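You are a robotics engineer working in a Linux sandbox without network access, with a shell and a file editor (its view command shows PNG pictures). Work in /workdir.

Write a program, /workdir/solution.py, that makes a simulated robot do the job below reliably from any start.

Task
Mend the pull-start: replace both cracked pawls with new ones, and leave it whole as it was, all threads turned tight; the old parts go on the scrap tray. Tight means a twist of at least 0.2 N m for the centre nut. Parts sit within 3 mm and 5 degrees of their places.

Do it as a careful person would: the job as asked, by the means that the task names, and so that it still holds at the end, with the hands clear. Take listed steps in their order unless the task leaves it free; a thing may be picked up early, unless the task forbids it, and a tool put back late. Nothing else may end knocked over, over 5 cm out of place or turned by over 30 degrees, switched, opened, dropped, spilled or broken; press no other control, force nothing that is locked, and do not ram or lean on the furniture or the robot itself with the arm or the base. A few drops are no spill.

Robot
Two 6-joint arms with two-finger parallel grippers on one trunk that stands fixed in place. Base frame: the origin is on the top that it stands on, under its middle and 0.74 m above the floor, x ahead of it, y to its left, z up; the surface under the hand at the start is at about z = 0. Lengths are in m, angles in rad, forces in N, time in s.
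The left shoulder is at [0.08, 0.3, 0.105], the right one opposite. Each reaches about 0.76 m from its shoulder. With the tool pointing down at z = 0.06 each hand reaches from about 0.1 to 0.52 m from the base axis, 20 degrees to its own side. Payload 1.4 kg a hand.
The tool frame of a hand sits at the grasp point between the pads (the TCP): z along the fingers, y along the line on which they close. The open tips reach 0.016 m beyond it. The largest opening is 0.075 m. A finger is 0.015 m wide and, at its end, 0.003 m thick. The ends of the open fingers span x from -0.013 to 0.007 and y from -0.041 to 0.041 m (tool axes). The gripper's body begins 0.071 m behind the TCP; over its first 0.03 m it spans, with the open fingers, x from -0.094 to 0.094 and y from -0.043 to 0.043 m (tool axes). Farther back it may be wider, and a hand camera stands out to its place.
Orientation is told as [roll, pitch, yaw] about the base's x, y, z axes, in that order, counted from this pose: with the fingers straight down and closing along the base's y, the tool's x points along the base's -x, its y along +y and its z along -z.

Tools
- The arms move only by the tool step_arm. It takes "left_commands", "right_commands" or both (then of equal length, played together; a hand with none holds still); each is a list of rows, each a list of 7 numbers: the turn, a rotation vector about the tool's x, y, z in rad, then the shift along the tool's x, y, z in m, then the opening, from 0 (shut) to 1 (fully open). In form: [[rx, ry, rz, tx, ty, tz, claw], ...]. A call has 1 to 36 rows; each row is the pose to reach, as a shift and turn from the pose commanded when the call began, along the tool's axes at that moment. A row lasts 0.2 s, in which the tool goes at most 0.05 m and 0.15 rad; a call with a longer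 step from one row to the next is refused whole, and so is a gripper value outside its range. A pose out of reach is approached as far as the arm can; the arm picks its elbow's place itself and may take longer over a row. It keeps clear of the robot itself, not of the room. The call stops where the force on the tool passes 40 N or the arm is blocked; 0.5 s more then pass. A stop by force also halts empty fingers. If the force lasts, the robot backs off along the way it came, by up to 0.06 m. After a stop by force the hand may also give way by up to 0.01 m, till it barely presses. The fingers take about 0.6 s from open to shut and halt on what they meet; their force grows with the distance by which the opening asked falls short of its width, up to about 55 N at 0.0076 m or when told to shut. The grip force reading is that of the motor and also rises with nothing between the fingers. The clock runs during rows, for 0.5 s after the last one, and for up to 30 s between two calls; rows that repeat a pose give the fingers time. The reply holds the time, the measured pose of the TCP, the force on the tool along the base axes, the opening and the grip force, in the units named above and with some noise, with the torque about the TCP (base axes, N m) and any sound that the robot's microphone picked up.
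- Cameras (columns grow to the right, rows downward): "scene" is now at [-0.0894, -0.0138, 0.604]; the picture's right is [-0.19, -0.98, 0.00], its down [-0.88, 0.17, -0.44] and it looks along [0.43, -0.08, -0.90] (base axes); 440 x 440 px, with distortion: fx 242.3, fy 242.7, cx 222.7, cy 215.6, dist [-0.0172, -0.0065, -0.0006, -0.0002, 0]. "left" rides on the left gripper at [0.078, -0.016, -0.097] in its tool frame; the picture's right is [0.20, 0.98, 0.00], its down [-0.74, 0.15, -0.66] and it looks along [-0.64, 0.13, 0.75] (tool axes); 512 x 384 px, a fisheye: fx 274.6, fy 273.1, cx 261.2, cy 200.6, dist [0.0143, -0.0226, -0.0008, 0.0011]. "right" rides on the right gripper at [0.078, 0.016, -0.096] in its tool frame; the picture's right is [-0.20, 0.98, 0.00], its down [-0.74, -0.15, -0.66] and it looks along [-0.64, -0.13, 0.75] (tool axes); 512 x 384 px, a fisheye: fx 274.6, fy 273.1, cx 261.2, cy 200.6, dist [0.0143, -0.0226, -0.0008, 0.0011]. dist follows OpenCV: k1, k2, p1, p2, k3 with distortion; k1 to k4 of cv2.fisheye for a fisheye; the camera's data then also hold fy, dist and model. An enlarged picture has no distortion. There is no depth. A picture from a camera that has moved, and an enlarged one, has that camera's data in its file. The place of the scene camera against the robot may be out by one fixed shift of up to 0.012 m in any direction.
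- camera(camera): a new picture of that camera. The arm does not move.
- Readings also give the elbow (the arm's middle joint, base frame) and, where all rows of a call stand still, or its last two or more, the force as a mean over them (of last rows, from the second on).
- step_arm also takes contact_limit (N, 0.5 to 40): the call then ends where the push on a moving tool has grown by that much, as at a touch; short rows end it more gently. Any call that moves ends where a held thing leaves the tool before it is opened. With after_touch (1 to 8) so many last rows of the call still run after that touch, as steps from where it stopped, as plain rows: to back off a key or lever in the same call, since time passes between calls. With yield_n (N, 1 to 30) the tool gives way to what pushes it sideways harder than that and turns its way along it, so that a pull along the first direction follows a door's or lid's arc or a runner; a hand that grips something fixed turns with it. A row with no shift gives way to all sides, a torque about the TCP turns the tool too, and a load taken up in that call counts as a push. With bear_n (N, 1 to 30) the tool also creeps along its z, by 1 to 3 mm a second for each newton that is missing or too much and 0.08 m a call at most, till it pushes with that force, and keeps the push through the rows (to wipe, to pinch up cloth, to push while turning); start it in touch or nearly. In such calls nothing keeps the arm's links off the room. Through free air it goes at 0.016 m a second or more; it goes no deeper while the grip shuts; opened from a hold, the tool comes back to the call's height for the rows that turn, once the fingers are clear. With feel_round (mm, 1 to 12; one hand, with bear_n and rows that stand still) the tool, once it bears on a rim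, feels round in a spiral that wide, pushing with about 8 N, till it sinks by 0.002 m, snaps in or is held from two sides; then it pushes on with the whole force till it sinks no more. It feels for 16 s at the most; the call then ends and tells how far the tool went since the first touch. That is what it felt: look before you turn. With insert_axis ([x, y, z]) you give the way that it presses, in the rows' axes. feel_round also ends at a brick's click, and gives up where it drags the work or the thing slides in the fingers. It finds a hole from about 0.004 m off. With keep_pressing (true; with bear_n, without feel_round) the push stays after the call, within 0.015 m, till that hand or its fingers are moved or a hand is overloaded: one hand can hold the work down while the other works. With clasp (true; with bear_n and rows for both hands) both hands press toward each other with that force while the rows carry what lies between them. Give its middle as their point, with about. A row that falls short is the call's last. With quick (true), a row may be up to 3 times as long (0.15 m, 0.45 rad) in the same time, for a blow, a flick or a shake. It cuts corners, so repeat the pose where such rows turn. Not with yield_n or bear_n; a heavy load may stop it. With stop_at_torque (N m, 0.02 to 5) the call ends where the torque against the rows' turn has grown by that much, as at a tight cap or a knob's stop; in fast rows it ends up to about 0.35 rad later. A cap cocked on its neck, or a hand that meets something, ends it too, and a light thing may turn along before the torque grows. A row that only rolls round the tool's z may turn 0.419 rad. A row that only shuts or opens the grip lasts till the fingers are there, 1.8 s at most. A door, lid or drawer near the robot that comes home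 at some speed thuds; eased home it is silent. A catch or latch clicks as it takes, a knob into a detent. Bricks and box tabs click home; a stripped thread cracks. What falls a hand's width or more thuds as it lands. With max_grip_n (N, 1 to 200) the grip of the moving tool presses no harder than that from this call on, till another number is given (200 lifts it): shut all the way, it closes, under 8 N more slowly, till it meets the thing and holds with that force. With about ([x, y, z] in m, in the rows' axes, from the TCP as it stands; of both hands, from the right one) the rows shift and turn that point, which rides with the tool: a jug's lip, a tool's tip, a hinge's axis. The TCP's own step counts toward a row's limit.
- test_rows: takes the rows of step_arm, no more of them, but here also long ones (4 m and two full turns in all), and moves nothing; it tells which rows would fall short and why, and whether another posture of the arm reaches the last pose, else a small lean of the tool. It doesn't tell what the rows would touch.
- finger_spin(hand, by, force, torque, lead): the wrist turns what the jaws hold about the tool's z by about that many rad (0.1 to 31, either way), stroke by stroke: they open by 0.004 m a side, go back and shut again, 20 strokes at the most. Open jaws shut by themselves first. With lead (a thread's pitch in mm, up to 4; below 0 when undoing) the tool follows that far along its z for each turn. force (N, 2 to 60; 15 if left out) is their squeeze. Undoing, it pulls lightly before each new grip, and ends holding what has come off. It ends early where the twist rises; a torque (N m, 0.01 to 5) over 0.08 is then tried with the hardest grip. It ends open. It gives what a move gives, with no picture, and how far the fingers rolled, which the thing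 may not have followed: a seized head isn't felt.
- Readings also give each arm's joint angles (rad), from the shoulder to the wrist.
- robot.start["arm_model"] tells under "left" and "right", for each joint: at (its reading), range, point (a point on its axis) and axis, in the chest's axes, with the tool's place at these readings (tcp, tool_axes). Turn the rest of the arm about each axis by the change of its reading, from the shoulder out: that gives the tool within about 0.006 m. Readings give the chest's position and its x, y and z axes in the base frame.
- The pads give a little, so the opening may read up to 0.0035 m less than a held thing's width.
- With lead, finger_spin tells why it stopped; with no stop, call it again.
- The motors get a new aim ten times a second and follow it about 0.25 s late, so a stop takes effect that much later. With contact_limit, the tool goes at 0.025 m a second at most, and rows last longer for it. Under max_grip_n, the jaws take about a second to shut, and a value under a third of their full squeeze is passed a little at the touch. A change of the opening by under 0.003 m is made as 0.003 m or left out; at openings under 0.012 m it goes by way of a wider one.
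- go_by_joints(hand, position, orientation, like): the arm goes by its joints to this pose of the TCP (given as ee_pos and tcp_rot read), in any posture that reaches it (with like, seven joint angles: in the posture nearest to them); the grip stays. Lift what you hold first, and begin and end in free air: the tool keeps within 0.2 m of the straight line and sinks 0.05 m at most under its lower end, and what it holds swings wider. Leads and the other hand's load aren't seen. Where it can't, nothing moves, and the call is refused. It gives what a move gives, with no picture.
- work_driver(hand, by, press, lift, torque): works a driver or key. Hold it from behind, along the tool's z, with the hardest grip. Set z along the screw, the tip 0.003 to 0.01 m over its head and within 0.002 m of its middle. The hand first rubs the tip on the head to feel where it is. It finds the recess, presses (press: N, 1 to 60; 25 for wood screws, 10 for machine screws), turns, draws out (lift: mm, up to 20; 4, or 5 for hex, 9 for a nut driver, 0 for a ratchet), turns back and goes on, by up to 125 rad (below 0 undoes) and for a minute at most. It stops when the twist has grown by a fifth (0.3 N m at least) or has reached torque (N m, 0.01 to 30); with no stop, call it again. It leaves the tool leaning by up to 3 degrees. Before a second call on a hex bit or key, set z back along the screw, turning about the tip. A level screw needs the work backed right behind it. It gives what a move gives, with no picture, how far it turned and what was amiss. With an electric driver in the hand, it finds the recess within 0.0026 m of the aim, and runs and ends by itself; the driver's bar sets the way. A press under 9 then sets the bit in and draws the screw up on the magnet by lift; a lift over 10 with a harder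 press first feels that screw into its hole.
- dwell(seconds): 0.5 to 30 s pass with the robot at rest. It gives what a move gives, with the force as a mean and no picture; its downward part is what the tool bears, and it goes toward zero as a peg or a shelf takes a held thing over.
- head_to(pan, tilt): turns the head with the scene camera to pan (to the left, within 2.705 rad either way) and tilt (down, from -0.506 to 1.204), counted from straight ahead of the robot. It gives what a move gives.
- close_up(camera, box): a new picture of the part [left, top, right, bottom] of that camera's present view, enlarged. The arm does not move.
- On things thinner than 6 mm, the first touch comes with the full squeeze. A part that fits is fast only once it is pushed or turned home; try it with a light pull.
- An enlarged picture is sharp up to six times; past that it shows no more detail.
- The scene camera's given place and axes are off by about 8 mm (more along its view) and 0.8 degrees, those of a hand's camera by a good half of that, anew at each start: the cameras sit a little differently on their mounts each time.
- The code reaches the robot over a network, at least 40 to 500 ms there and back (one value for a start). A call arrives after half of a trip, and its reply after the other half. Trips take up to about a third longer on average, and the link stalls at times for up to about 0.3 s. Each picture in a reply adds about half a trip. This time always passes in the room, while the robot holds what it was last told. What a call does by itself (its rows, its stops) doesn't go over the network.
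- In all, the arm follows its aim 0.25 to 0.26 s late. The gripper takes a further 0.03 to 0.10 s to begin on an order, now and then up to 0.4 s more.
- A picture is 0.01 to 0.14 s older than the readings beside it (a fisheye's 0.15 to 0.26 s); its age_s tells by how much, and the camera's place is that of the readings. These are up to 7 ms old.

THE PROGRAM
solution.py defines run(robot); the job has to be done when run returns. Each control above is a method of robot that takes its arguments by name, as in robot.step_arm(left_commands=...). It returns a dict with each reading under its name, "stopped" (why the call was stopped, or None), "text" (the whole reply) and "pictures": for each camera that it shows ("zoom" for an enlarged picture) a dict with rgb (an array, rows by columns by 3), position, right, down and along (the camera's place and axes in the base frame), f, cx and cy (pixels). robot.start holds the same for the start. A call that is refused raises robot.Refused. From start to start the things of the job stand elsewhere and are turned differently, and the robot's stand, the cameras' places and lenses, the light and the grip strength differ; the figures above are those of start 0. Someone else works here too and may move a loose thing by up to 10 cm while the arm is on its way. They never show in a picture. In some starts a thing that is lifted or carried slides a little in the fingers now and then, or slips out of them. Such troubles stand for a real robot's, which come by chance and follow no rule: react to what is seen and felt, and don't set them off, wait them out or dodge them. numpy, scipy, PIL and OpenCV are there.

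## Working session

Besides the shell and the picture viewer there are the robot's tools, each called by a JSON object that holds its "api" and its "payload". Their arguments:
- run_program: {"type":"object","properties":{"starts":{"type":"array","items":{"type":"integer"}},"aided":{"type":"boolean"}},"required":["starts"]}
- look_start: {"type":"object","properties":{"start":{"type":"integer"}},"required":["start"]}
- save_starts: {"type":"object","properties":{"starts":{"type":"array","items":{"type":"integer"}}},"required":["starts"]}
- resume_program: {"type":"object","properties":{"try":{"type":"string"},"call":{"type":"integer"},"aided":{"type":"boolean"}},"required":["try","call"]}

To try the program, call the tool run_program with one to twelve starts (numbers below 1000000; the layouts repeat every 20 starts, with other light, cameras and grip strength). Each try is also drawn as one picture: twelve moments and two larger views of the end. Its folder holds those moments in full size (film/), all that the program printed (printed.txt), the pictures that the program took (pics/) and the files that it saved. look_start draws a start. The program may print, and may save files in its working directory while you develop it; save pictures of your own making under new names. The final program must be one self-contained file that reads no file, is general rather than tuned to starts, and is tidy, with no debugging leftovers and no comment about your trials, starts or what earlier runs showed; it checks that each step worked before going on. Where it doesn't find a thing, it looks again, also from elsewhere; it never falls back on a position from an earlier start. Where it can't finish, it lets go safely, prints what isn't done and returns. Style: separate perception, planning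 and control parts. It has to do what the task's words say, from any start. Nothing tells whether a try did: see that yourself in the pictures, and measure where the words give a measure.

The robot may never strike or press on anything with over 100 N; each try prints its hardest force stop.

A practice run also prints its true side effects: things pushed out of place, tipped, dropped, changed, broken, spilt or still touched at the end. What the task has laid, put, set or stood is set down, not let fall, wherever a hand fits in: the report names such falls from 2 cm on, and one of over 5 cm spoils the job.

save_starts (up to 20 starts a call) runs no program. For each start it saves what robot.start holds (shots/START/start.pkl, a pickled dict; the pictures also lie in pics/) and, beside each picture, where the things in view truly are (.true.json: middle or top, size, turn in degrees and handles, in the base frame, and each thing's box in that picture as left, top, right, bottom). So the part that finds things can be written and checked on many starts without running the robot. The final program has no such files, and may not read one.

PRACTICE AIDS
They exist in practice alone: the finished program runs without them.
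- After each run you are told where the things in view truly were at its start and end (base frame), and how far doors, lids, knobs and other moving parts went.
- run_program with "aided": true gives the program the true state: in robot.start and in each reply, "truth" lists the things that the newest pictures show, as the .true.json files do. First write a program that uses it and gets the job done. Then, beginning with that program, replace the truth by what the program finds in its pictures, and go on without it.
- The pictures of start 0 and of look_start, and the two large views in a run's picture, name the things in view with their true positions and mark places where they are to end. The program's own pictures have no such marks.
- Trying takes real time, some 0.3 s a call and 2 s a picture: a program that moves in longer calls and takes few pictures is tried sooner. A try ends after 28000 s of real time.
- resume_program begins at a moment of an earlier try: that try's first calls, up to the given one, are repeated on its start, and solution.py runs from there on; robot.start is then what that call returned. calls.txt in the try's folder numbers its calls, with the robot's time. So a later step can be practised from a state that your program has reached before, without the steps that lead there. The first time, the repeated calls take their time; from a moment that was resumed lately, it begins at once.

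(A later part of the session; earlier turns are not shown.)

```bash
cd /workdir; cat src/90_job.py; cat src/80_nut.py
```

```text
# ---------------------------------------------------------------------------------------------
# Planning: the steps of the job
# ---------------------------------------------------------------------------------------------

class Job:
    """The steps in the leaflet's order."""

    def __init__(self, robot):
        self.head = Head(robot)
        self.arms = [Arm(robot, side) for side in ("left", "right")]
        self.bench = self.handler = self.turner = None

    def steps(self):
        return [("find the parts", self.take_stock),
                ("undo the centre nut", self.undo_nut),
                ("set the nut aside", lambda: self.set_aside(self.bench.nut, 0.005, 0.19)),
                ("take the washer off", lambda: self.set_aside(self.bench.washer, 0.055, 0.19)),
                ("take the retainer off", lambda: self.set_aside(self.bench.retainer, 0.10, 0.145)),
                ("scrap the first cracked pawl", lambda: self.scrap(0)),
                ("scrap the second cracked pawl", lambda: self.scrap(1)),
                ("fit the first new pawl", lambda: self.fit(self.bench.new_pawls[0], PAWL_SEATS[1], PIN_TOP)),
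                ("fit the second new pawl", lambda: self.fit(self.bench.new_pawls[1], PAWL_SEATS[0], PIN_TOP)),
                ("fit the retainer", lambda: self.fit(self.bench.retainer, RETAINER_SEAT, STUD_TOP)),
                ("fit the washer", lambda: self.fit(self.bench.washer, WASHER_SEAT, STUD_TOP)),
                ("start the nut", lambda: self.fit(self.bench.nut, THREAD_START, STUD_TOP)),
                ("run the nut down", self.run_nut_down),
                ("tighten the nut", lambda: self.handler.persist(self.turner.tighten, 5))]

    def take_stock(self):
        for arm in self.arms:
            route = arm.route(raised(arm.pose, 0.075) @ turn([0, -25 * DEG, 0]))
            arm.follow(route + arm.route(parking_pose(arm), since=route[-1]))
        for _ in self.head.angles():
            pose = self.head.find_housing()
            if pose is None:
                continue
            bench = self.bench = Bench(pose)
            beside = pose @ shift(0, -0.2)
            trays = list(islice(self.head.find(bench, TRAY, beside, []), 1))
            pawls = list(islice(self.head.find(bench, NEW_PAWL, beside @ shift(-0.1), []), 2))
            if trays and len(pawls) == 2:
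                bench.tray, bench.new_pawls = Thing(TRAY, trays[0]), [Thing(NEW_PAWL, pawl) for pawl in pawls]
                self.handler = Handler(self.head, self.arms, bench)
                self.turner = NutTurner(self.handler)
                return
        raise Trouble("the pull-start, the scrap tray and two new pawls are not all to be seen")

    def undo_nut(self):
        self.handler.persist(self.turner.undo, 20)

    def set_aside(self, part, x, y):
        """Lays a part on the board's field for parts taken off, near this place beside the housing."""
        self.handler.bring(part, Clearing(self.bench, carry(self.bench.board, (x, y, 0))))

    def scrap(self, number):
        self.handler.bring(self.bench.old_pawls[number], TrayFloor(self.bench))

    def fit(self, part, local, post_top):
        self.handler.bring(part, Seat(self.bench, local, post_top))

    def run_nut_down(self):
        def stroke():
            if not self.turner.nut_on_stud:
                self.fit(self.bench.nut, THREAD_START, STUD_TOP)
            return self.turner.run_down()
        self.handler.persist(stroke, 20)

    def clear_hands(self):
        def park():
            self.handler.park()
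            return True
        if self.handler is not None:
            self.handler.persist(park, 3)


def run(robot):
    job = Job(robot)
    job, first = resumed(job, robot)  # DEV
    steps = job.steps()
    for number, (name, step) in enumerate(steps):
        if skip(job, number, first, name): continue  # DEV
        try:
            step()
        except Exception as trouble:
            import traceback; note(traceback.format_exc())  # DEV
            print(f"Could not {name}: {trouble}.")
            print("Not done: " + "; ".join(name for name, _ in steps[number:]) + ".")
            break
    else:
        print("Both pawls are replaced and the nut is tight.")
    try:
        job.clear_hands()
    except Exception as trouble:
        print(f"Could not take the hands clear: {trouble}.")


# ---------------------------------------------------------------------------------------------
# Control: turning the centre nut
# ---------------------------------------------------------------------------------------------

class NutTurner:
    """Turns the nut on its stud in strokes of the wrist, following the thread and the housing.

    Angles count counterclockwise from above, which is the way that undoes the nut.
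    """
    SWING = 115 * DEG              # the wrist's roll to either side
    SHORT_SWING = 20 * DEG         # the same beside the hand that holds the housing
    FAST, SLOW = 0.38, 0.05        # rad a row
    SHUT, OPEN = NUT.width - 5 * MM, NUT.width + 15 * MM
    PRESS = 7                      # N; starts the thread, and keeps the loose housing from sliding
    TIGHT = 0.42                   # N m; the wrist's own friction makes up to 0.12 of this reading

    def __init__(self, handler):
        self.handler, self.bench = handler, handler.bench
        self.nut, self.housing = self.bench.nut, self.bench.housing
        self.hand = None

    @property
    def height(self):
        return self.nut.pose[2, 3]

    @property
    def nut_on_stud(self):
        return self.nut.carrier is self.housing and self.bench.on_stud(self.nut.pose[:3, 3])

    def tool(self, roll, height):
        """The tool's pose on the nut, when the nut's foot is at this height."""
        housing = self.housing.pose
        return flat(*housing[:2, 3], height + NUT.grip[2] + TIP, self.hand.arm.bearing(housing) + roll) @ POINTING_DOWN

    def sweep(self, start, end, height, rise, step):
        """Aims for a roll about the stud that begins and ends gently."""
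        arm, rows = self.hand.arm, int(abs(end - start) / step) + 2
        shares = np.r_[(np.arange(rows - 1) + 0.5) / (rows - 1), 1]
        route = [arm.solve(self.tool(start + share * (end - start), height + share * rise)) for share in shares]
        if any(joints is None for joints in route):
            raise Trouble("the nut is out of reach")
        return arm.led(route)[0]

    def ready(self, roll):
        """Brings the open fingers of the nearer hand round the nut at this roll."""
        handler = self.handler
        if handler.helper is None:
            self.hand = min(handler.hands, key=lambda hand: apart(hand.arm.foot, self.housing.pose))
            handler.use(self.hand)
        arm = self.hand.arm
        if np.linalg.norm((arm.pose - self.tool(roll, self.height))[:3, 3]) > 9 * MM:
            handler.travel(self.hand, raised(self.tool(roll, self.height), 0.02), self.OPEN)
            self.measure()
            arm.move(self.tool(roll, self.height), pace=0.3)
        else:
            aims = [arm.joints + arm.neutral] * 2 + self.sweep(arm.roll(arm.pose), roll, self.height, 0, self.FAST)
            arm.play(aims + aims[-1:], self.OPEN, quick=True)
        self.measure()
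        arm.home_in(self.tool(roll, self.height), 1.5 * MM)

    def measure(self):
        """Sees where the housing has crept to, and how high the nut is on the stud."""
        if not self.hand.look():
            raise Lost(self.housing)
        view = self.hand.enlarge(self.nut.middle, 0.025)
        for height in np.r_[self.height, np.linspace(NUT_SEAT[2, 3], STUD_TOP, 5)]:
            fit = NUT.outline.match(view, raised(self.housing.pose, height), spread(0.3, [0.3, 0.3, 3]),
                                    hidden=self.hand.hidden(), first_reach=2.5)
            note("   nut at", dm(to_twist(inverse(self.housing.pose) @ fit.pose))[[0, 1, 3, 4, 5]], round(self.height / MM, 2), round(fit.support, 2), "housing", dm(to_twist(inverse(self.bench.board) @ self.housing.pose))[2:5])  # DEV
            record("fit", what="nut", name="nut", guess=self.nut.pose, pose=fit.pose, support=fit.support, housing=self.housing.pose)  # DEV
            if fit.support > SURE:
                miss = fit.pose[2, 3] - self.height
                self.nut.local = shift(z=self.height + miss * (0.5 if abs(miss) < 0.5 * MM else 1))
                return
        raise Lost(self.nut)

    def grip(self, opening):
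        self.housing.touched = True
        self.hand.arm.set_opening(opening, max_grip_n=200)
        if self.hand.arm.opening < NUT.width - 3.5 * MM:
            raise Lost(self.nut)

    def roll(self, start, end, step, press=0.0, rest=1):
        """Turns the gripped nut from one roll of the wrist to another, along its thread."""
        arm, rise = self.hand.arm, PITCH * (end - start) / (2 * np.pi)
        aims = [arm.joints + arm.neutral] * (2 if press else 0) + self.sweep(start, end, self.height, rise, step)
        done = arm.play(list(np.array(aims + aims[-1:] * rest) + arm.pressing(press)), quick=True)
        note("roll", round(start / DEG), round(end / DEG), done, "at", round(arm.roll(arm.pose) / DEG), "F", arm.force, "M", arm.moment, round(arm.opening / MM, 1), arm.reply["stopped"])  # DEV
        if not done:
            raise Hindered("a turn of the nut was stopped")
        self.nut.local = shift(z=max(self.height + rise, NUT_SEAT[2, 3] - 0.5 * MM))

    # -- Undoing

    def undo(self):
        """One stroke outward; true when the nut has come off."""
        if not self.nut_on_stud:
            return True
        self.ready(-self.SWING)
        self.grip(self.SHUT)
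        self.roll(-self.SWING, self.SWING, self.FAST, self.PRESS)
        if self.height < THREAD_START[2, 3] or not self.comes_off():
            return False
        arm = self.hand.arm
        self.nut.settle(flat(*carry(arm.pose, UP * TIP) - NUT.grip, yaw_of(arm.pose @ POINTING_DOWN)), arm)
        arm.set_opening(0, max_grip_n=Handler.GRIP_FORCE)
        self.handler.lift_off(self.hand, self.nut)
        return True

    def comes_off(self):
        """Pulls lightly at the gripped nut and tells whether it follows."""
        arm = self.hand.arm
        arm.play([arm.joints + arm.neutral])
        before = arm.pose
        arm.play(arm.led([arm.solve(raised(before, 4 * MM))])[0] * 2)
        note("   pull", round((arm.pose[2, 3] - before[2, 3]) / MM, 1), arm.force)  # DEV
        return arm.pose[2, 3] - before[2, 3] > 1.1 * MM

    # -- Doing up

    def run_down(self):
        """One stroke inward; true when the nut is so near its seat that it might drag the housing round."""
        self.ready(self.SWING)
        angle = min(2 * self.SWING, 2 * np.pi * (self.height - NUT_SEAT[2, 3]) / PITCH)
        if angle < 40 * DEG:
            return True
        starting = self.height > THREAD_START[2, 3] - PITCH
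        self.grip(self.SHUT)
        self.roll(self.SWING, self.SWING - angle, self.FAST * (0.5 if starting else 1), self.PRESS)
        return False

    def tighten(self):
        """Twists the nut home against the other hand's hold; true when it is tight and the housing in place."""
        middle, twists = self.hold_housing(), [0.0]
        for _ in range(10):
            roll = middle + self.SHORT_SWING
            self.ready(roll)
            self.grip(0)
            while roll > middle - self.SHORT_SWING + DEG and not self.is_tight(twists):
                end = max(roll - (4 if twists[-1] > 0.2 else 10) * DEG, middle - self.SHORT_SWING)
                self.roll(roll, end, self.SLOW, rest=5)
                roll, twists = end, twists + [self.hand.arm.moment[2]]
            if self.is_tight(twists):
                self.hand.arm.play([self.hand.arm.joints + self.hand.arm.neutral] * 2)
                self.handler.park()
                return not self.put_housing_back()
        return False

    def is_tight(self, twists):
        """Whether the twist has passed its mark, or stays well over what is asked while the hold gives."""
        return twists[-1] > self.TIGHT or min(twists[-4:]) > 0.8 * self.TIGHT

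    def hold_housing(self):
        """Has the other hand hold the housing by a lug; returns the roll at which the hands keep clear."""
        handler = self.handler
        handler.park()
        handler.survey_housing()
        self.hand, helper = sorted(handler.hands, key=lambda hand: apart(hand.arm.foot, self.housing.pose))
        arm = helper.arm
        handler.use(helper)
        lug = max(LUGS, key=lambda lug: arm.margin(self.housing.pose @ lug @ LUG_GRIP))
        handler.travel(helper, raised(self.housing.pose @ lug @ LUG_GRIP, 0.07), LUG_WIDTH + 14 * MM)
        helper.look()
        arm.move(raised(self.housing.pose @ lug @ LUG_GRIP, 0.03), pace=0.4)
        if not helper.look():
            raise Lost(self.housing)
        tool = self.housing.pose @ lug @ LUG_GRIP
        self.housing.touched = True
        if arm.lower(tool) > 5 * MM:
            raise Hindered("the fingers do not get round the housing's lug")
        arm.home_in(tool, MM)
        arm.set_opening(0, max_grip_n=40)
        note("lug", round(arm.opening / MM, 1), round(arm.margin(tool), 2), arm.force)  # DEV
        if abs(arm.opening - LUG_WIDTH) > 4 * MM:
            raise Hindered("the housing's lug was missed")
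        handler.at_work, handler.helper = self.hand, helper
        across = yaw_of(self.housing.pose @ lug) + np.pi / 2 - self.hand.arm.bearing(self.housing.pose)
        return wrap(2 * across) / 2

    def put_housing_back(self):
        """Turns and slides the housing back by its tight nut if it has strayed far; true if it had."""
        self.handler.survey_housing()
        home = self.bench.board
        askew = np.clip(yaw_of(inverse(home) @ self.housing.pose), -50 * DEG, 50 * DEG)
        note("askew", round(askew / DEG, 1), round(apart(home, self.housing.pose) / MM))  # DEV
        if abs(askew) < 20 * DEG and apart(home, self.housing.pose) < 0.03:
            return False
        self.ready(askew / 2)
        self.grip(0)
        self.roll(askew / 2, -askew / 2, self.SLOW)
        arm = self.hand.arm
        before = arm.pose
        arm.follow(arm.route(shift(*(home - self.housing.pose)[:2, 3]) @ before, 0.15), free=False)
        self.housing.pose = shift(*(arm.pose - before)[:2, 3]) @ self.housing.pose @ turn(UP * -askew)
        note("   slid", dm(to_twist(inverse(home) @ self.housing.pose)), arm.force)  # DEV
        return True
```

```bash
cd /workdir; grep -n "STEP\|housing \[" runs/031_start300/notes.txt | sed -n 1,40p | cut -c1-160; awk '/== STEP 1 /,/== STEP 3 /' runs/031_start300/notes.txt | tail -60 | cut -c1-200
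```

```text
1:== STEP 0 find the parts call 0 t 0 00:56:10
5:== STEP 1 undo the centre nut call 10 t 5.2 00:56:22
14:   nut at [-0.18  0.28  0.34  0.22 71.58] 72.0 0.98 housing [0. 0. 0.]
16:   nut at [-0.16  0.16 -0.02  0.64 71.28] 71.79 0.93 housing [0. 0. 0.]
21:   nut at [-0.11  0.2   0.25  0.19 72.25] 72.08 0.98 housing [ 0.17 -0.01  0.43]
26:   nut at [-0.09  0.18  0.38  0.04 73.31] 72.96 0.98 housing [0.17 0.37 0.69]
31:   nut at [-0.12  0.15  0.28  0.17 73.88] 73.93 0.96 housing [0.29 0.27 0.31]
36:   nut at [-0.13  0.12  0.15  0.31 74.81] 74.7 0.98 housing [0.13 0.22 0.3 ]
41:   nut at [-0.16  0.17  0.31  0.31 75.57] 75.56 0.99 housing [0.01 0.31 0.49]
46:   nut at [-0.14  0.12  0.29  0.3  76.23] 76.36 0.98 housing [0.32 0.23 0.14]
51:   nut at [-0.08  0.14  0.29  0.25 77.08] 77.09 0.97 housing [0.29 0.1  0.33]
56:   nut at [-0.14  0.14  0.31  0.25 77.92] 77.89 1.0 housing [ 0.21 -0.07 -0.31]
61:   nut at [-0.15  0.08  0.24  0.32 78.62] 78.7 0.98 housing [0.29 0.5  0.09]
66:   nut at [-0.03  0.07  0.18  0.02 78.95] 79.46 0.99 housing [0.16 0.22 0.02]
76:   nut at [-0.15  0.18  0.38  0.21 79.19] 79.23 0.98 housing [ 0.16 -1.   -1.13]
78:   nut at [-0.08  0.1   0.31  0.28 78.98] 79.21 0.98 housing [ 0.16 -1.   -1.13]
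84:== STEP 2 set the nut aside call 112 t 165.8 01:02:58
112:== STEP 3 take the washer off call 143 t 221.3 01:04:52
124:== STEP 4 take the retainer off call 161 t 244.8 01:05:31
137:== STEP 5 scrap the first cracked pawl call 174 t 266.1 01:06:09
151:== STEP 6 scrap the second cracked pawl call 191 t 289.5 01:06:57
172:== STEP 7 fit the first new pawl call 221 t 335.8 01:08:22
198:== STEP 8 fit the second new pawl call 257 t 388.0 01:09:58
224:== STEP 9 fit the retainer call 292 t 440.5 01:11:34
250:== STEP 10 fit the washer call 328 t 490.7 01:13:01
276:== STEP 11 start the nut call 365 t 548.1 01:14:34
roll -115 115 True at 115 F [2.6 1.9 6.4] M [-0.04 -0.12 -0.07] 26.8 None
   spin 203 203 0.0
rim left 11.3 203 1.0 [ 0.01 -0.04 -0.08  0.44 -0.52  0.13]
   nut at [-0.14  0.14  0.31  0.25 77.92] 77.89 1.0 housing [ 0.21 -0.07 -0.31]
   home 1 [-0.04 -0.03  0.37 -0.98 -0.31  0.8 ]
roll -115 115 True at 115 F [1.2 1.6 6.8] M [ 0.02 -0.19 -0.06] 26.0 None
   spin 205 205 0.0
rim left 11.3 205 1.0 [ 0.01 -0.02  0.08 -0.65  0.19  0.11]
   nut at [-0.15  0.08  0.24  0.32 78.62] 78.7 0.98 housing [0.29 0.5  0.09]
   home 0 [ 0.05 -0.09 -0.25  0.18  0.06  0.39]
roll -115 115 True at 115 F [ 2.7 -0.1  7.8] M [ 0.04 -0.11 -0.01] 26.8 None
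   spin 205 205 0.0
rim left 11.3 205 1.0 [-0.03 -0.04 -0.13  0.32  0.    0.13]
   nut at [-0.03  0.07  0.18  0.02 78.95] 79.46 0.99 housing [0.16 0.22 0.02]
   home 1 [-0.17  0.01  0.    0.15 -0.17 -0.97]
roll -115 115 True at 115 F [1.8 1.1 6.5] M [ 0.02 -0.09 -0.03] 26.4 None
   pull 3.3 [ 0.4 -0.1 -1.4]
TEXT 92 stopped in row 4 (left hand): the held thing left the tool; the commanded pose is now the measured one []
LOST nut
survey [ 0.02 -0.54 -0.56] True
scan scene nut fit_resting [ -0.01   0.06   0.49 255.63 105.5   79.23] 0.96
   spin 209 209 -0.0
rim left 10.4 209 1.0 [-0.13  0.01 -0.    1.52 -0.85 -0.16]
   nut at [-0.15  0.18  0.38  0.21 79.19] 79.23 0.98 housing [ 0.16 -1.   -1.13]
rim left 1.3 205 1.0 [-0.01 -0.01 -0.01 -0.08  0.33  0.17]
   nut at [-0.08  0.1   0.31  0.28 78.98] 79.21 0.98 housing [ 0.16 -1.   -1.13]
   home 0 [-0.05  0.06  0.03 -0.43 -0.02  0.65]
roll -115 115 True at 115 F [ 1.4 -0.2  3.5] M [-0.13 -0.2  -0.16] 26.0 None
   pull 1.9 [-0.8  0.6 -0.9]
   spin 152 207 -35.0
rim left 11.1 207 0.98 [  1.56   0.14 -31.62 -10.29   0.47   0.04]
== STEP 2 set the nut aside call 112 t 165.8 01:02:58
DROP nut 6 [256.16 225.73  63.98]
LOST nut
survey [-120.02    0.62   -0.23] False
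scan scene nut fit_resting [ -0.06   0.04   0.33 255.08 168.99  33.9 ] 0.47
scan scene nut fit_resting [ -0.06   0.03   0.33 254.96 168.91  33.91] 0.48
      merits 41 131
   tumbled nut 0.92 16 [252.95 167.4   45.73]
      merits 50 127
   tumbled nut 0.91 16 [248.87 165.4   52.34]
scan scene nut fit_tumbled [-16.43  -0.42   0.   248.94 162.85  43.7 ] 0.91
leg nut left 0.28 False [  5.24   6.82 -74.87] [ 75.   245.66 256.24  11.  ]
   spin 104 105 -0.0
rim left 10.3 104 0.89 [-0.1   0.14 -0.22 -0.15  0.16  0.02]
locate nut [16.4   0.58  0.08  2.5   0.97 -3.98] 0.83 0
      merits 112 145
   tumbled nut 0.99 18 [252.52 169.23  47.47]
      merits 110 141
   tumbled nut 0.99 18 [252.52 169.23  47.47]
   home 1 [ 0.06  0.17  0.37 -0.36 -0.59 -0.42]
grip nut 26.4 [ 0.07  0.17  0.35 -0.25 -0.53 -0.34]
   spin 101 101 -0.0
rim left 10.2 101 0.94 [ 0.01  0.11  0.3  -0.64 -0.64  0.12]
   lower 2.5 [ 0.5 -0.4  1.4]
down nut 2.5 [ 0.5 -0.4  1.4]
rim left 3.9 79 1.0 [ 0.32  0.22 -0.18  0.41 -0.04  0.45]
locate nut [ 0.01 -0.05 -0.   -0.09  0.22 -0.53] 0.93 0
   floor 0.5 [-0.02  0.   -0.01  0.04  0.   -0.07]
== STEP 3 take the washer off call 143 t 221.3 01:04:52
```

```bash
cd /workdir; cat src/70_handler.py
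```

```text
# ---------------------------------------------------------------------------------------------
# Control: taking parts, setting them down and seating them
# ---------------------------------------------------------------------------------------------

class Handler:
    """Brings parts to their destinations with either hand, and finds them again when they are lost."""
    GRIP_FORCE = 30

    def __init__(self, head, arms, bench):
        self.head, self.bench = head, bench
        self.hands = [Hand(arm, bench) for arm in arms]
        self.planner = Planner(bench, self.hands)
        self.at_work = None            # the hand that is over the bench
        self.helper = None             # the hand that holds the housing for it

    # -- Getting about

    def load(self, hand):
        return next((thing for thing in self.bench.things if thing.carrier is hand.arm), None)

    def travel(self, hand, goal, opening=None):
        part = self.load(hand)
        done = hand.arm.follow(self.planner.way(hand.arm, goal, part, opening), opening)
        self.check_hold(hand)
        if not done:
            raise Hindered(f"the {hand.name} arm was stopped on its way")

    def check_hold(self, hand):
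        part = self.load(hand)
        if part is not None and hand.arm.opening < part.width - 4.5 * MM:
            print(f"The {part.kind.name} slipped out of the {hand.name} hand.")
            self.bench.put_down(part)
            self.bench.housing.touched |= part.carrier is self.bench.housing
            hand.arm.follow(hand.arm.route(raised(hand.arm.pose, 0.015)), part.width + PLAY)
            raise Lost(part)

    def park(self):
        """Sets down or lets go of what the hands hold, and takes them back to their own sides."""
        while self.at_work is not None:
            hand = self.at_work
            if self.load(hand) is not None:
                self.set_aside(hand, self.load(hand))
            elif hand.arm.squeezes:
                hand.arm.set_opening(hand.arm.opening + PLAY)
            self.travel(hand, parking_pose(hand.arm))
            self.at_work, self.helper = self.helper, None

    def use(self, hand):
        """Gives the bench over to this hand."""
        if self.at_work is not hand:
            self.park()
            self.at_work = hand
        if not hand.calibrated:
            self.calibrate(hand)

    def calibrate(self, hand):
        """Starts afresh, with looks at the fingers and at the rim from several sides."""
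        arm, housing = hand.arm, self.bench.housing
        side = np.sign(arm.foot[1, 3])
        for aside, yaw in ((0.16, 15), (0.18, 55), (0.15, 0), (0.19, 35)):
            arm.calibration, arm.mount = Calibration(arm.linkage), arm.told_mount
            x, y = housing.pose[:2, 3]
            self.travel(hand, flat(x - 0.025, y + side * aside, 0.125, -side * yaw * DEG) @ POINTING_DOWN, 0.045)
            self.survey_housing()
            housing.touched = False
            found = hand.find_fingers(hand.take(), 22)
            if not (found and hand.find_fingers(hand.enlarge((0, 0, 4 * MM), 0.04), 12) and hand.look()):
                continue
            distance, sightings = apart(arm.foot, housing.pose), 0
            spot = arm.foot @ turn(UP * arm.bearing(housing.pose)) @ shift(min(distance, 0.36), 0, 0.113)
            for roll in np.array([1, 0, -1]) * (90 if distance < 0.38 else 55) * DEG:
                self.travel(hand, spot @ turn(UP * roll) @ POINTING_DOWN)
                sightings += hand.look()
            if sightings >= 2:
                hand.calibrated = True
                return
        raise Trouble(f"the {hand.name} hand does not make out its fingers and the housing")

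    # -- Finding things

    def survey_housing(self):
        """Checks with the head whether the housing has been moved."""
        housing, pose = self.bench.housing, self.head.find_housing()
        if pose is not None: note("survey", dm(to_twist(inverse(housing.pose) @ pose))[2:5], housing.touched)  # DEV
        if pose is not None and np.abs(to_twist(inverse(pose) @ housing.pose) / spread(2.5, 4)).max() > 1:
            housing.pose, housing.touched = pose, True
        return pose is not None

    def find_again(self, thing):
        """Clears the head's view and searches the bench; a hand that has lost the housing is calibrated anew."""
        housing, loser = self.bench.housing, self.at_work
        self.park()
        if thing is housing:
            if not any(self.survey_housing() for _ in self.head.angles()):
                raise Trouble("the housing is not to be found")
            for hand in self.hands:
                hand.calibrated &= hand is not loser
            return
        thing.lost_at.append(thing.pose)
        near, *leads = thing.lost_at
        pose = next((pose for pose in self.sightings(thing, near)
                     if sum(apart(pose, lead) < 0.015 for lead in leads) < 2), None)
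        if pose is None:
            raise Trouble(f"the {thing.kind.name} is not to be found where a hand can take it")
        if apart(pose, thing.pose) > 0.02:
            thing.missed = []
        self.bench.put(thing, pose)

    def sightings(self, thing, near):
        """Yields where a lost thing is seen: by the head, by a hand from two sides, and by the turned head."""
        known = [other.pose for other in self.bench.things if other is not thing and other.kind is thing.kind]
        for number, _ in enumerate(self.head.angles()):
            self.survey_housing()
            yield from self.head.find(self.bench, thing.kind, near, known)
            if number == 0:
                yield from self.close_sightings(thing.kind, near, known)
                self.park()

    def close_sightings(self, kind, near, known):
        bench = self.bench
        for hand in sorted(self.hands, key=lambda hand: apart(hand.arm.foot, near)):
            for roll in (-70 * DEG, 70 * DEG):
                tool = flat(*near[:2, 3], 0.115, hand.arm.bearing(near) + roll) @ POINTING_DOWN
                if self.planner.ease(hand, tool, FULL_OPENING, bench.terrain(2 * MM)) > -0.15:
                    self.use(hand)
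                    self.travel(hand, tool, FULL_OPENING)
                    hand.look()
                    yield from hand.scan(bench, kind, [levelled(near, kind.core)], 0.08, known)

    def persist(self, action, tries):
        """Repeats an action till it tells that it is done, getting over what goes wrong on the way."""
        lost, reason = None, "it did not succeed"
        for _ in range(tries):
            try:
                if lost is not None:
                    self.find_again(lost)
                    lost = None
                if action():
                    return
            except Lost as trouble:
                lost, reason = trouble.thing, trouble
                note("LOST", lost.kind.name if hasattr(lost, "kind") else "housing")  # DEV
            except Hindered as trouble:
                reason = trouble
                note("HINDERED", trouble)  # DEV
        raise Trouble(f"after several tries, {reason}")

    # -- Moving parts

    def bring(self, part, destination):
        """Moves a part, leg by leg, till it is seen to lie at its destination."""
        def one_leg():
            if isinstance(part.carrier, Arm):
                self.deliver(self.at_work, part, destination)
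            elif not destination.holds(part):
                leg = self.planner.leg(part, destination, self.at_work)
                note("leg", part.kind.name, leg.hand.name, round(leg.ease, 2), leg.final, dm(to_twist(leg.grip @ POINTING_DOWN))[:3], dm(to_twist(leg.stop))[2:])  # DEV
                if self.take(part, leg):
                    self.deliver(leg.hand, part, destination, None if leg.final else leg.stop)
            return not isinstance(part.carrier, Arm) and destination.holds(part)
        self.persist(one_leg, 24)

    def take(self, part, leg):
        """Picks a part up; false if it lies otherwise than was planned for, or is missed."""
        hand, arm = leg.hand, leg.hand.arm
        self.use(hand)
        planned = self.planner.lying(part)
        part.missed.append(planned @ leg.grip)         # stands against this grip unless it comes off
        self.travel(hand, withdrawn(planned @ leg.grip, HOVER), leg.width + PLAY)
        hand.locate(part)
        pose, part.width = self.planner.lying(part), leg.width
        if np.abs(to_twist(inverse(planned) @ pose) / spread(8, 8)).max() > 1:
            del part.missed[-1]
            return False
        goal = pose @ leg.grip
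        route = arm.route(withdrawn(goal, 0.6 * HOVER), 0.5)
        if not arm.follow(route + arm.route(goal, 0.3, route[-1])) or arm.pose[2, 3] > goal[2, 3] + 4 * MM:
            self.let_go(hand, part)
            return False
        arm.home_in(goal, 1.2 * MM)
        arm.set_opening(0, max_grip_n=self.GRIP_FORCE)
        on_housing = part.carrier is self.bench.housing
        self.bench.housing.touched |= on_housing
        note("grip", part.kind.name, round(arm.opening / MM, 1), dm(to_twist(inverse(arm.pose) @ goal)))  # DEV
        if not -3.5 * MM < arm.opening - leg.width < 1.5 * MM:
            self.let_go(hand, part)
            return False
        part.missed = []
        self.hold(part, leg)
        if on_housing:
            self.lift_off(hand, part)
        return True

    def lift_off(self, hand, part):
        """Lifts a part so high that it clears its pin or the stud, however far it slides in the fingers."""
        arm, top = hand.arm, STUD_TOP if self.bench.on_stud(part.middle) else PIN_TOP
        lowest = min(lowest_corner(part.kind, part.pose)[2] - 4 * MM, carry(arm.pose, UP * TIP)[2] - part.kind.height)
        arm.follow(arm.route(raised(arm.pose, max(top + 3 * MM - lowest, 5 * MM)), 0.15), free=False)
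        self.check_hold(hand)
        hand.look()

    @staticmethod
    def hold(part, leg):
        """Notes that the pads have centred the part between them and squared it up."""
        arm, core = leg.hand.arm, part.kind.core
        local = inverse(arm.pose) @ part.pose
        squared = turn_between(local[:3, :3] @ leg.grip[:3, 1], ACROSS) @ pose_of(local[:3, :3])
        part.local, part.carrier = shift(*carry(local, core) * [1, 0, 1]) @ squared @ shift(*-core), arm

    def let_go(self, hand, part):
        arm = hand.arm
        arm.set_opening(part.width + PLAY)
        arm.move(withdrawn(arm.pose, HOVER), pace=0.4)

    def release(self, hand, part):
        """Lets go of a part that rests on something, and looks at how it lies."""
        self.bench.put_down(part)
        self.let_go(hand, part)
        hand.locate(part)

    def deliver(self, hand, part, destination, relay=None):
        """Sets a held part down at the relay pose or its destination, or failing that nearby."""
        if relay is None and isinstance(destination, Seat):
            done = self.seat(hand, part, destination)
        elif relay is None:
            done = self.set_down(hand, part, lambda: destination.poses(part), destination.carrier)
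        else:
            done = self.set_down(hand, part, lambda: [relay])
        if not done:
            self.set_aside(hand, part)

    def set_aside(self, hand, part):
        """Sets a held part down on a free spot nearby, level if that is in reach, or else right where it is."""
        for spot in islice(Clearing(self.bench, part.middle).spots(part), 8):
            as_held = pose_of(part.pose[:3, :3], spot[:3, 3])
            as_held = raised(as_held, BOARD_TOP - lowest_corner(part.kind, as_held)[2])
            for poses in ([spot @ turn(UP * yaw) for yaw in TURN[::10]], [as_held]):
                if self.set_down(hand, part, lambda: poses):
                    return
        lowest = lowest_corner(part.kind, part.pose)
        hand.arm.lower(raised(hand.arm.pose, self.bench.floor(lowest)[0] - lowest[2]))
        self.release(hand, part)

    def set_down(self, hand, part, poses, tray=None):
        """Lowers a held part onto one of the poses and lets go; false if none is reached or free."""
        arm = hand.arm
        goal = self.planner.release_pose(hand, part, poses())
        if goal is not None and tray is not None:
            self.travel(hand, raised(goal @ inverse(part.local), HOVER + 3 * MM))
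            hand.locate(tray)
            goal = self.planner.release_pose(hand, part, poses())
        if goal is None:
            return False
        tool = goal @ inverse(part.local)
        self.travel(hand, raised(tool, HOVER + 3 * MM))
        rest = arm.lower(raised(tool, -1.5 * MM))
        note("down", part.kind.name, round(rest / MM, 1), arm.force)  # DEV
        self.check_hold(hand)
        if rest > 8 * MM:
            arm.move(raised(tool, HOVER))
            return False
        self.release(hand, part)
        return True

    def seat(self, hand, part, seat):
        """Threads a held part onto its pin or the stud; false if it has to be gripped anew."""
        arm = hand.arm
        for offset in np.array([(0, 0), (1, 0), (-1, 0), (0, 1), (0, -1)]) * 1.3 * MM:
            if not self.line_up(hand, part, seat):
                return False
            heading = yaw_of(arm.pose @ POINTING_DOWN)
            tool = shift(*carry(turn(UP * heading), (*offset, 0))) @ seat.pose @ inverse(part.local)
            entry = seat.post_top - seat.pose[2, 3]
            arm.home_in(raised(tool, entry + 3 * MM), 0.4 * MM)
            self.bench.housing.touched = True
            stages = [entry - 9 * MM, -2.5 * MM] if entry > 9 * MM else [-2.5 * MM]
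            went_on = all(arm.lower(raised(tool, height), 0.1) < 5.5 * MM for height in stages)
            note("seated", part.kind.name, went_on, dm(to_twist(inverse(arm.pose) @ tool)), arm.force)  # DEV
            self.check_hold(hand)
            if went_on:
                self.release(hand, part)
                return True
            arm.move(raised(tool, entry + 6 * MM), pace=0.2)
        return False

    def line_up(self, hand, part, seat):
        """Holds the part over its seat and measures both; false if the part sits badly in the fingers."""
        for _ in range(3):
            if self.planner.release_pose(hand, part, [seat.pose]) is None:
                return False
            above = raised(seat.pose, seat.post_top + 7 * MM - seat.pose[2, 3])
            self.travel(hand, above @ inverse(part.local))
            if not hand.look():
                raise Lost(self.bench.housing)
            if not hand.measure_held(part):
                return False
            miss = inverse(seat.pose) @ part.pose
            if apart(miss, np.eye(4)) < 4 * MM and tilt_of(miss) < 3 * DEG:
                return True
        return False


def withdrawn(tool, distance):
    """The tool's pose when it has risen by this much, as steeply as it can along its pads."""
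    return shift(*distance * unit(UP - tool[2, 1] * tool[:3, 1])) @ tool


def parking_pose(arm):
    return arm.foot @ shift(0.25, 0, 0.21) @ POINTING_DOWN @ turn([0, -30 * DEG, 0])
```

```bash
cd /workdir; cat dev/story.py; sed -n 88,118p runs/031_start300/calls.txt | cut -c1-220; python3 dev/story.py 031_start300 1 2 nut pull-start | tail -45 | cut -c1-220
```

```text
"""story.py RUN FROM TO [names]: notes interleaved with the truth of some things."""
exec(open('/workdir/dev/env.py').read())
L=load(sys.argv[1])['log']; a,b=int(sys.argv[2]),int(sys.argv[3]); names=sys.argv[4:]; step=-1; last={}
for e in L:
    if e['kind']=='note':
        t=e['text']
        if t.startswith('== STEP'): step=int(t.split()[2])
        if a<=step<=b and not t.startswith(('rim','fingers','      merits','   floor','   home','   spin','   lower')): print(t[:140])
    if e['kind']=='truth' and a<=step<=b:
        for t in e['truth']:
            if any(t['name'].endswith(n) for n in names):
                s=np.r_[np.array(t['centre'])*1000,t['yaw']*(t['name']=='pull-start'),t.get('tilt') or 0]
                if t['name'] not in last or np.abs(s-last[t['name']]).max()>3: last[t['name']]=s; print('        TRUE',e['call'],t['name'],s)
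88 136.8 s step_arm
89 137.6 s step_arm
90 138.6 s step_arm
91 139.6 s step_arm
92 141.5 s step_arm
93 142.9 s step_arm
94 146.9 s step_arm
95 147.0 s camera
96 147.1 s close_up
97 147.3 s camera
98 147.4 s close_up
99 147.6 s close_up
100 154.1 s step_arm
101 154.2 s camera
102 154.5 s close_up
103 156.1 s step_arm
104 156.2 s camera
105 156.4 s close_up
106 157.9 s step_arm
107 161.6 s step_arm
108 162.4 s step_arm
109 163.4 s step_arm
110 164.4 s step_arm
111 165.8 s step_arm
112 165.9 s camera
113 168.7 s step_arm
114 170.1 s step_arm
115 172.1 s step_arm
116 173.5 s step_arm
117 176.2 s step_arm
118 176.4 s camera
roll -115 115 True at 115 F [3.  1.4 6.4] M [ 0.   -0.13 -0.05] 26.0 None
   nut at [-0.14  0.12  0.29  0.3  76.23] 76.36 0.98 housing [0.32 0.23 0.14]
roll -115 115 True at 115 F [2.3 0.1 8.8] M [ 0.   -0.12 -0.06] 26.4 None
   nut at [-0.08  0.14  0.29  0.25 77.08] 77.09 0.97 housing [0.29 0.1  0.33]
roll -115 115 True at 115 F [2.6 1.9 6.4] M [-0.04 -0.12 -0.07] 26.8 None
   nut at [-0.14  0.14  0.31  0.25 77.92] 77.89 1.0 housing [ 0.21 -0.07 -0.31]
roll -115 115 True at 115 F [1.2 1.6 6.8] M [ 0.02 -0.19 -0.06] 26.0 None
   nut at [-0.15  0.08  0.24  0.32 78.62] 78.7 0.98 housing [0.29 0.5  0.09]
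roll -115 115 True at 115 F [ 2.7 -0.1  7.8] M [ 0.04 -0.11 -0.01] 26.8 None
   nut at [-0.03  0.07  0.18  0.02 78.95] 79.46 0.99 housing [0.16 0.22 0.02]
roll -115 115 True at 115 F [1.8 1.1 6.5] M [ 0.02 -0.09 -0.03] 26.4 None
        TRUE 90 centre nut [265.  99.  90.  -0.   1.]
   pull 3.3 [ 0.4 -0.1 -1.4]
TEXT 92 stopped in row 4 (left hand): the held thing left the tool; the commanded pose is now the measured one []
        TRUE 92 centre nut [265.  99.  86.  -0.   0.]
LOST nut
survey [ 0.02 -0.54 -0.56] True
scan scene nut fit_resting [ -0.01   0.06   0.49 255.63 105.5   79.23] 0.96
   nut at [-0.15  0.18  0.38  0.21 79.19] 79.23 0.98 housing [ 0.16 -1.   -1.13]
   nut at [-0.08  0.1   0.31  0.28 78.98] 79.21 0.98 housing [ 0.16 -1.   -1.13]
        TRUE 107 centre nut [261.  88.  86.   0.   0.]
        TRUE 107 pull-start [238.  76.  46. 118.   0.]
roll -115 115 True at 115 F [ 1.4 -0.2  3.5] M [-0.13 -0.2  -0.16] 26.0 None
   pull 1.9 [-0.8  0.6 -0.9]
        TRUE 111 centre nut [260.  89.  92.   0.   0.]
== STEP 2 set the nut aside call 112 t 165.8 01:02:58
        TRUE 113 centre nut [262. 161.  44.   0.  17.]
DROP nut 6 [256.16 225.73  63.98]
LOST nut
survey [-120.02    0.62   -0.23] False
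scan scene nut fit_resting [ -0.06   0.04   0.33 255.08 168.99  33.9 ] 0.47
scan scene nut fit_resting [ -0.06   0.03   0.33 254.96 168.91  33.91] 0.48
   tumbled nut 0.92 16 [252.95 167.4   45.73]
   tumbled nut 0.91 16 [248.87 165.4   52.34]
scan scene nut fit_tumbled [-16.43  -0.42   0.   248.94 162.85  43.7 ] 0.91
leg nut left 0.28 False [  5.24   6.82 -74.87] [ 75.   245.66 256.24  11.  ]
locate nut [16.4   0.58  0.08  2.5   0.97 -3.98] 0.83 0
   tumbled nut 0.99 18 [252.52 169.23  47.47]
   tumbled nut 0.99 18 [252.52 169.23  47.47]
grip nut 26.4 [ 0.07  0.17  0.35 -0.25 -0.53 -0.34]
        TRUE 136 centre nut [262. 162.  69.   0.  17.]
        TRUE 138 centre nut [256. 248.  45.  -0.   1.]
        TRUE 139 centre nut [256. 248.  18.  -0.   1.]
down nut 2.5 [ 0.5 -0.4  1.4]
locate nut [ 0.01 -0.05 -0.   -0.09  0.22 -0.53] 0.93 0
```

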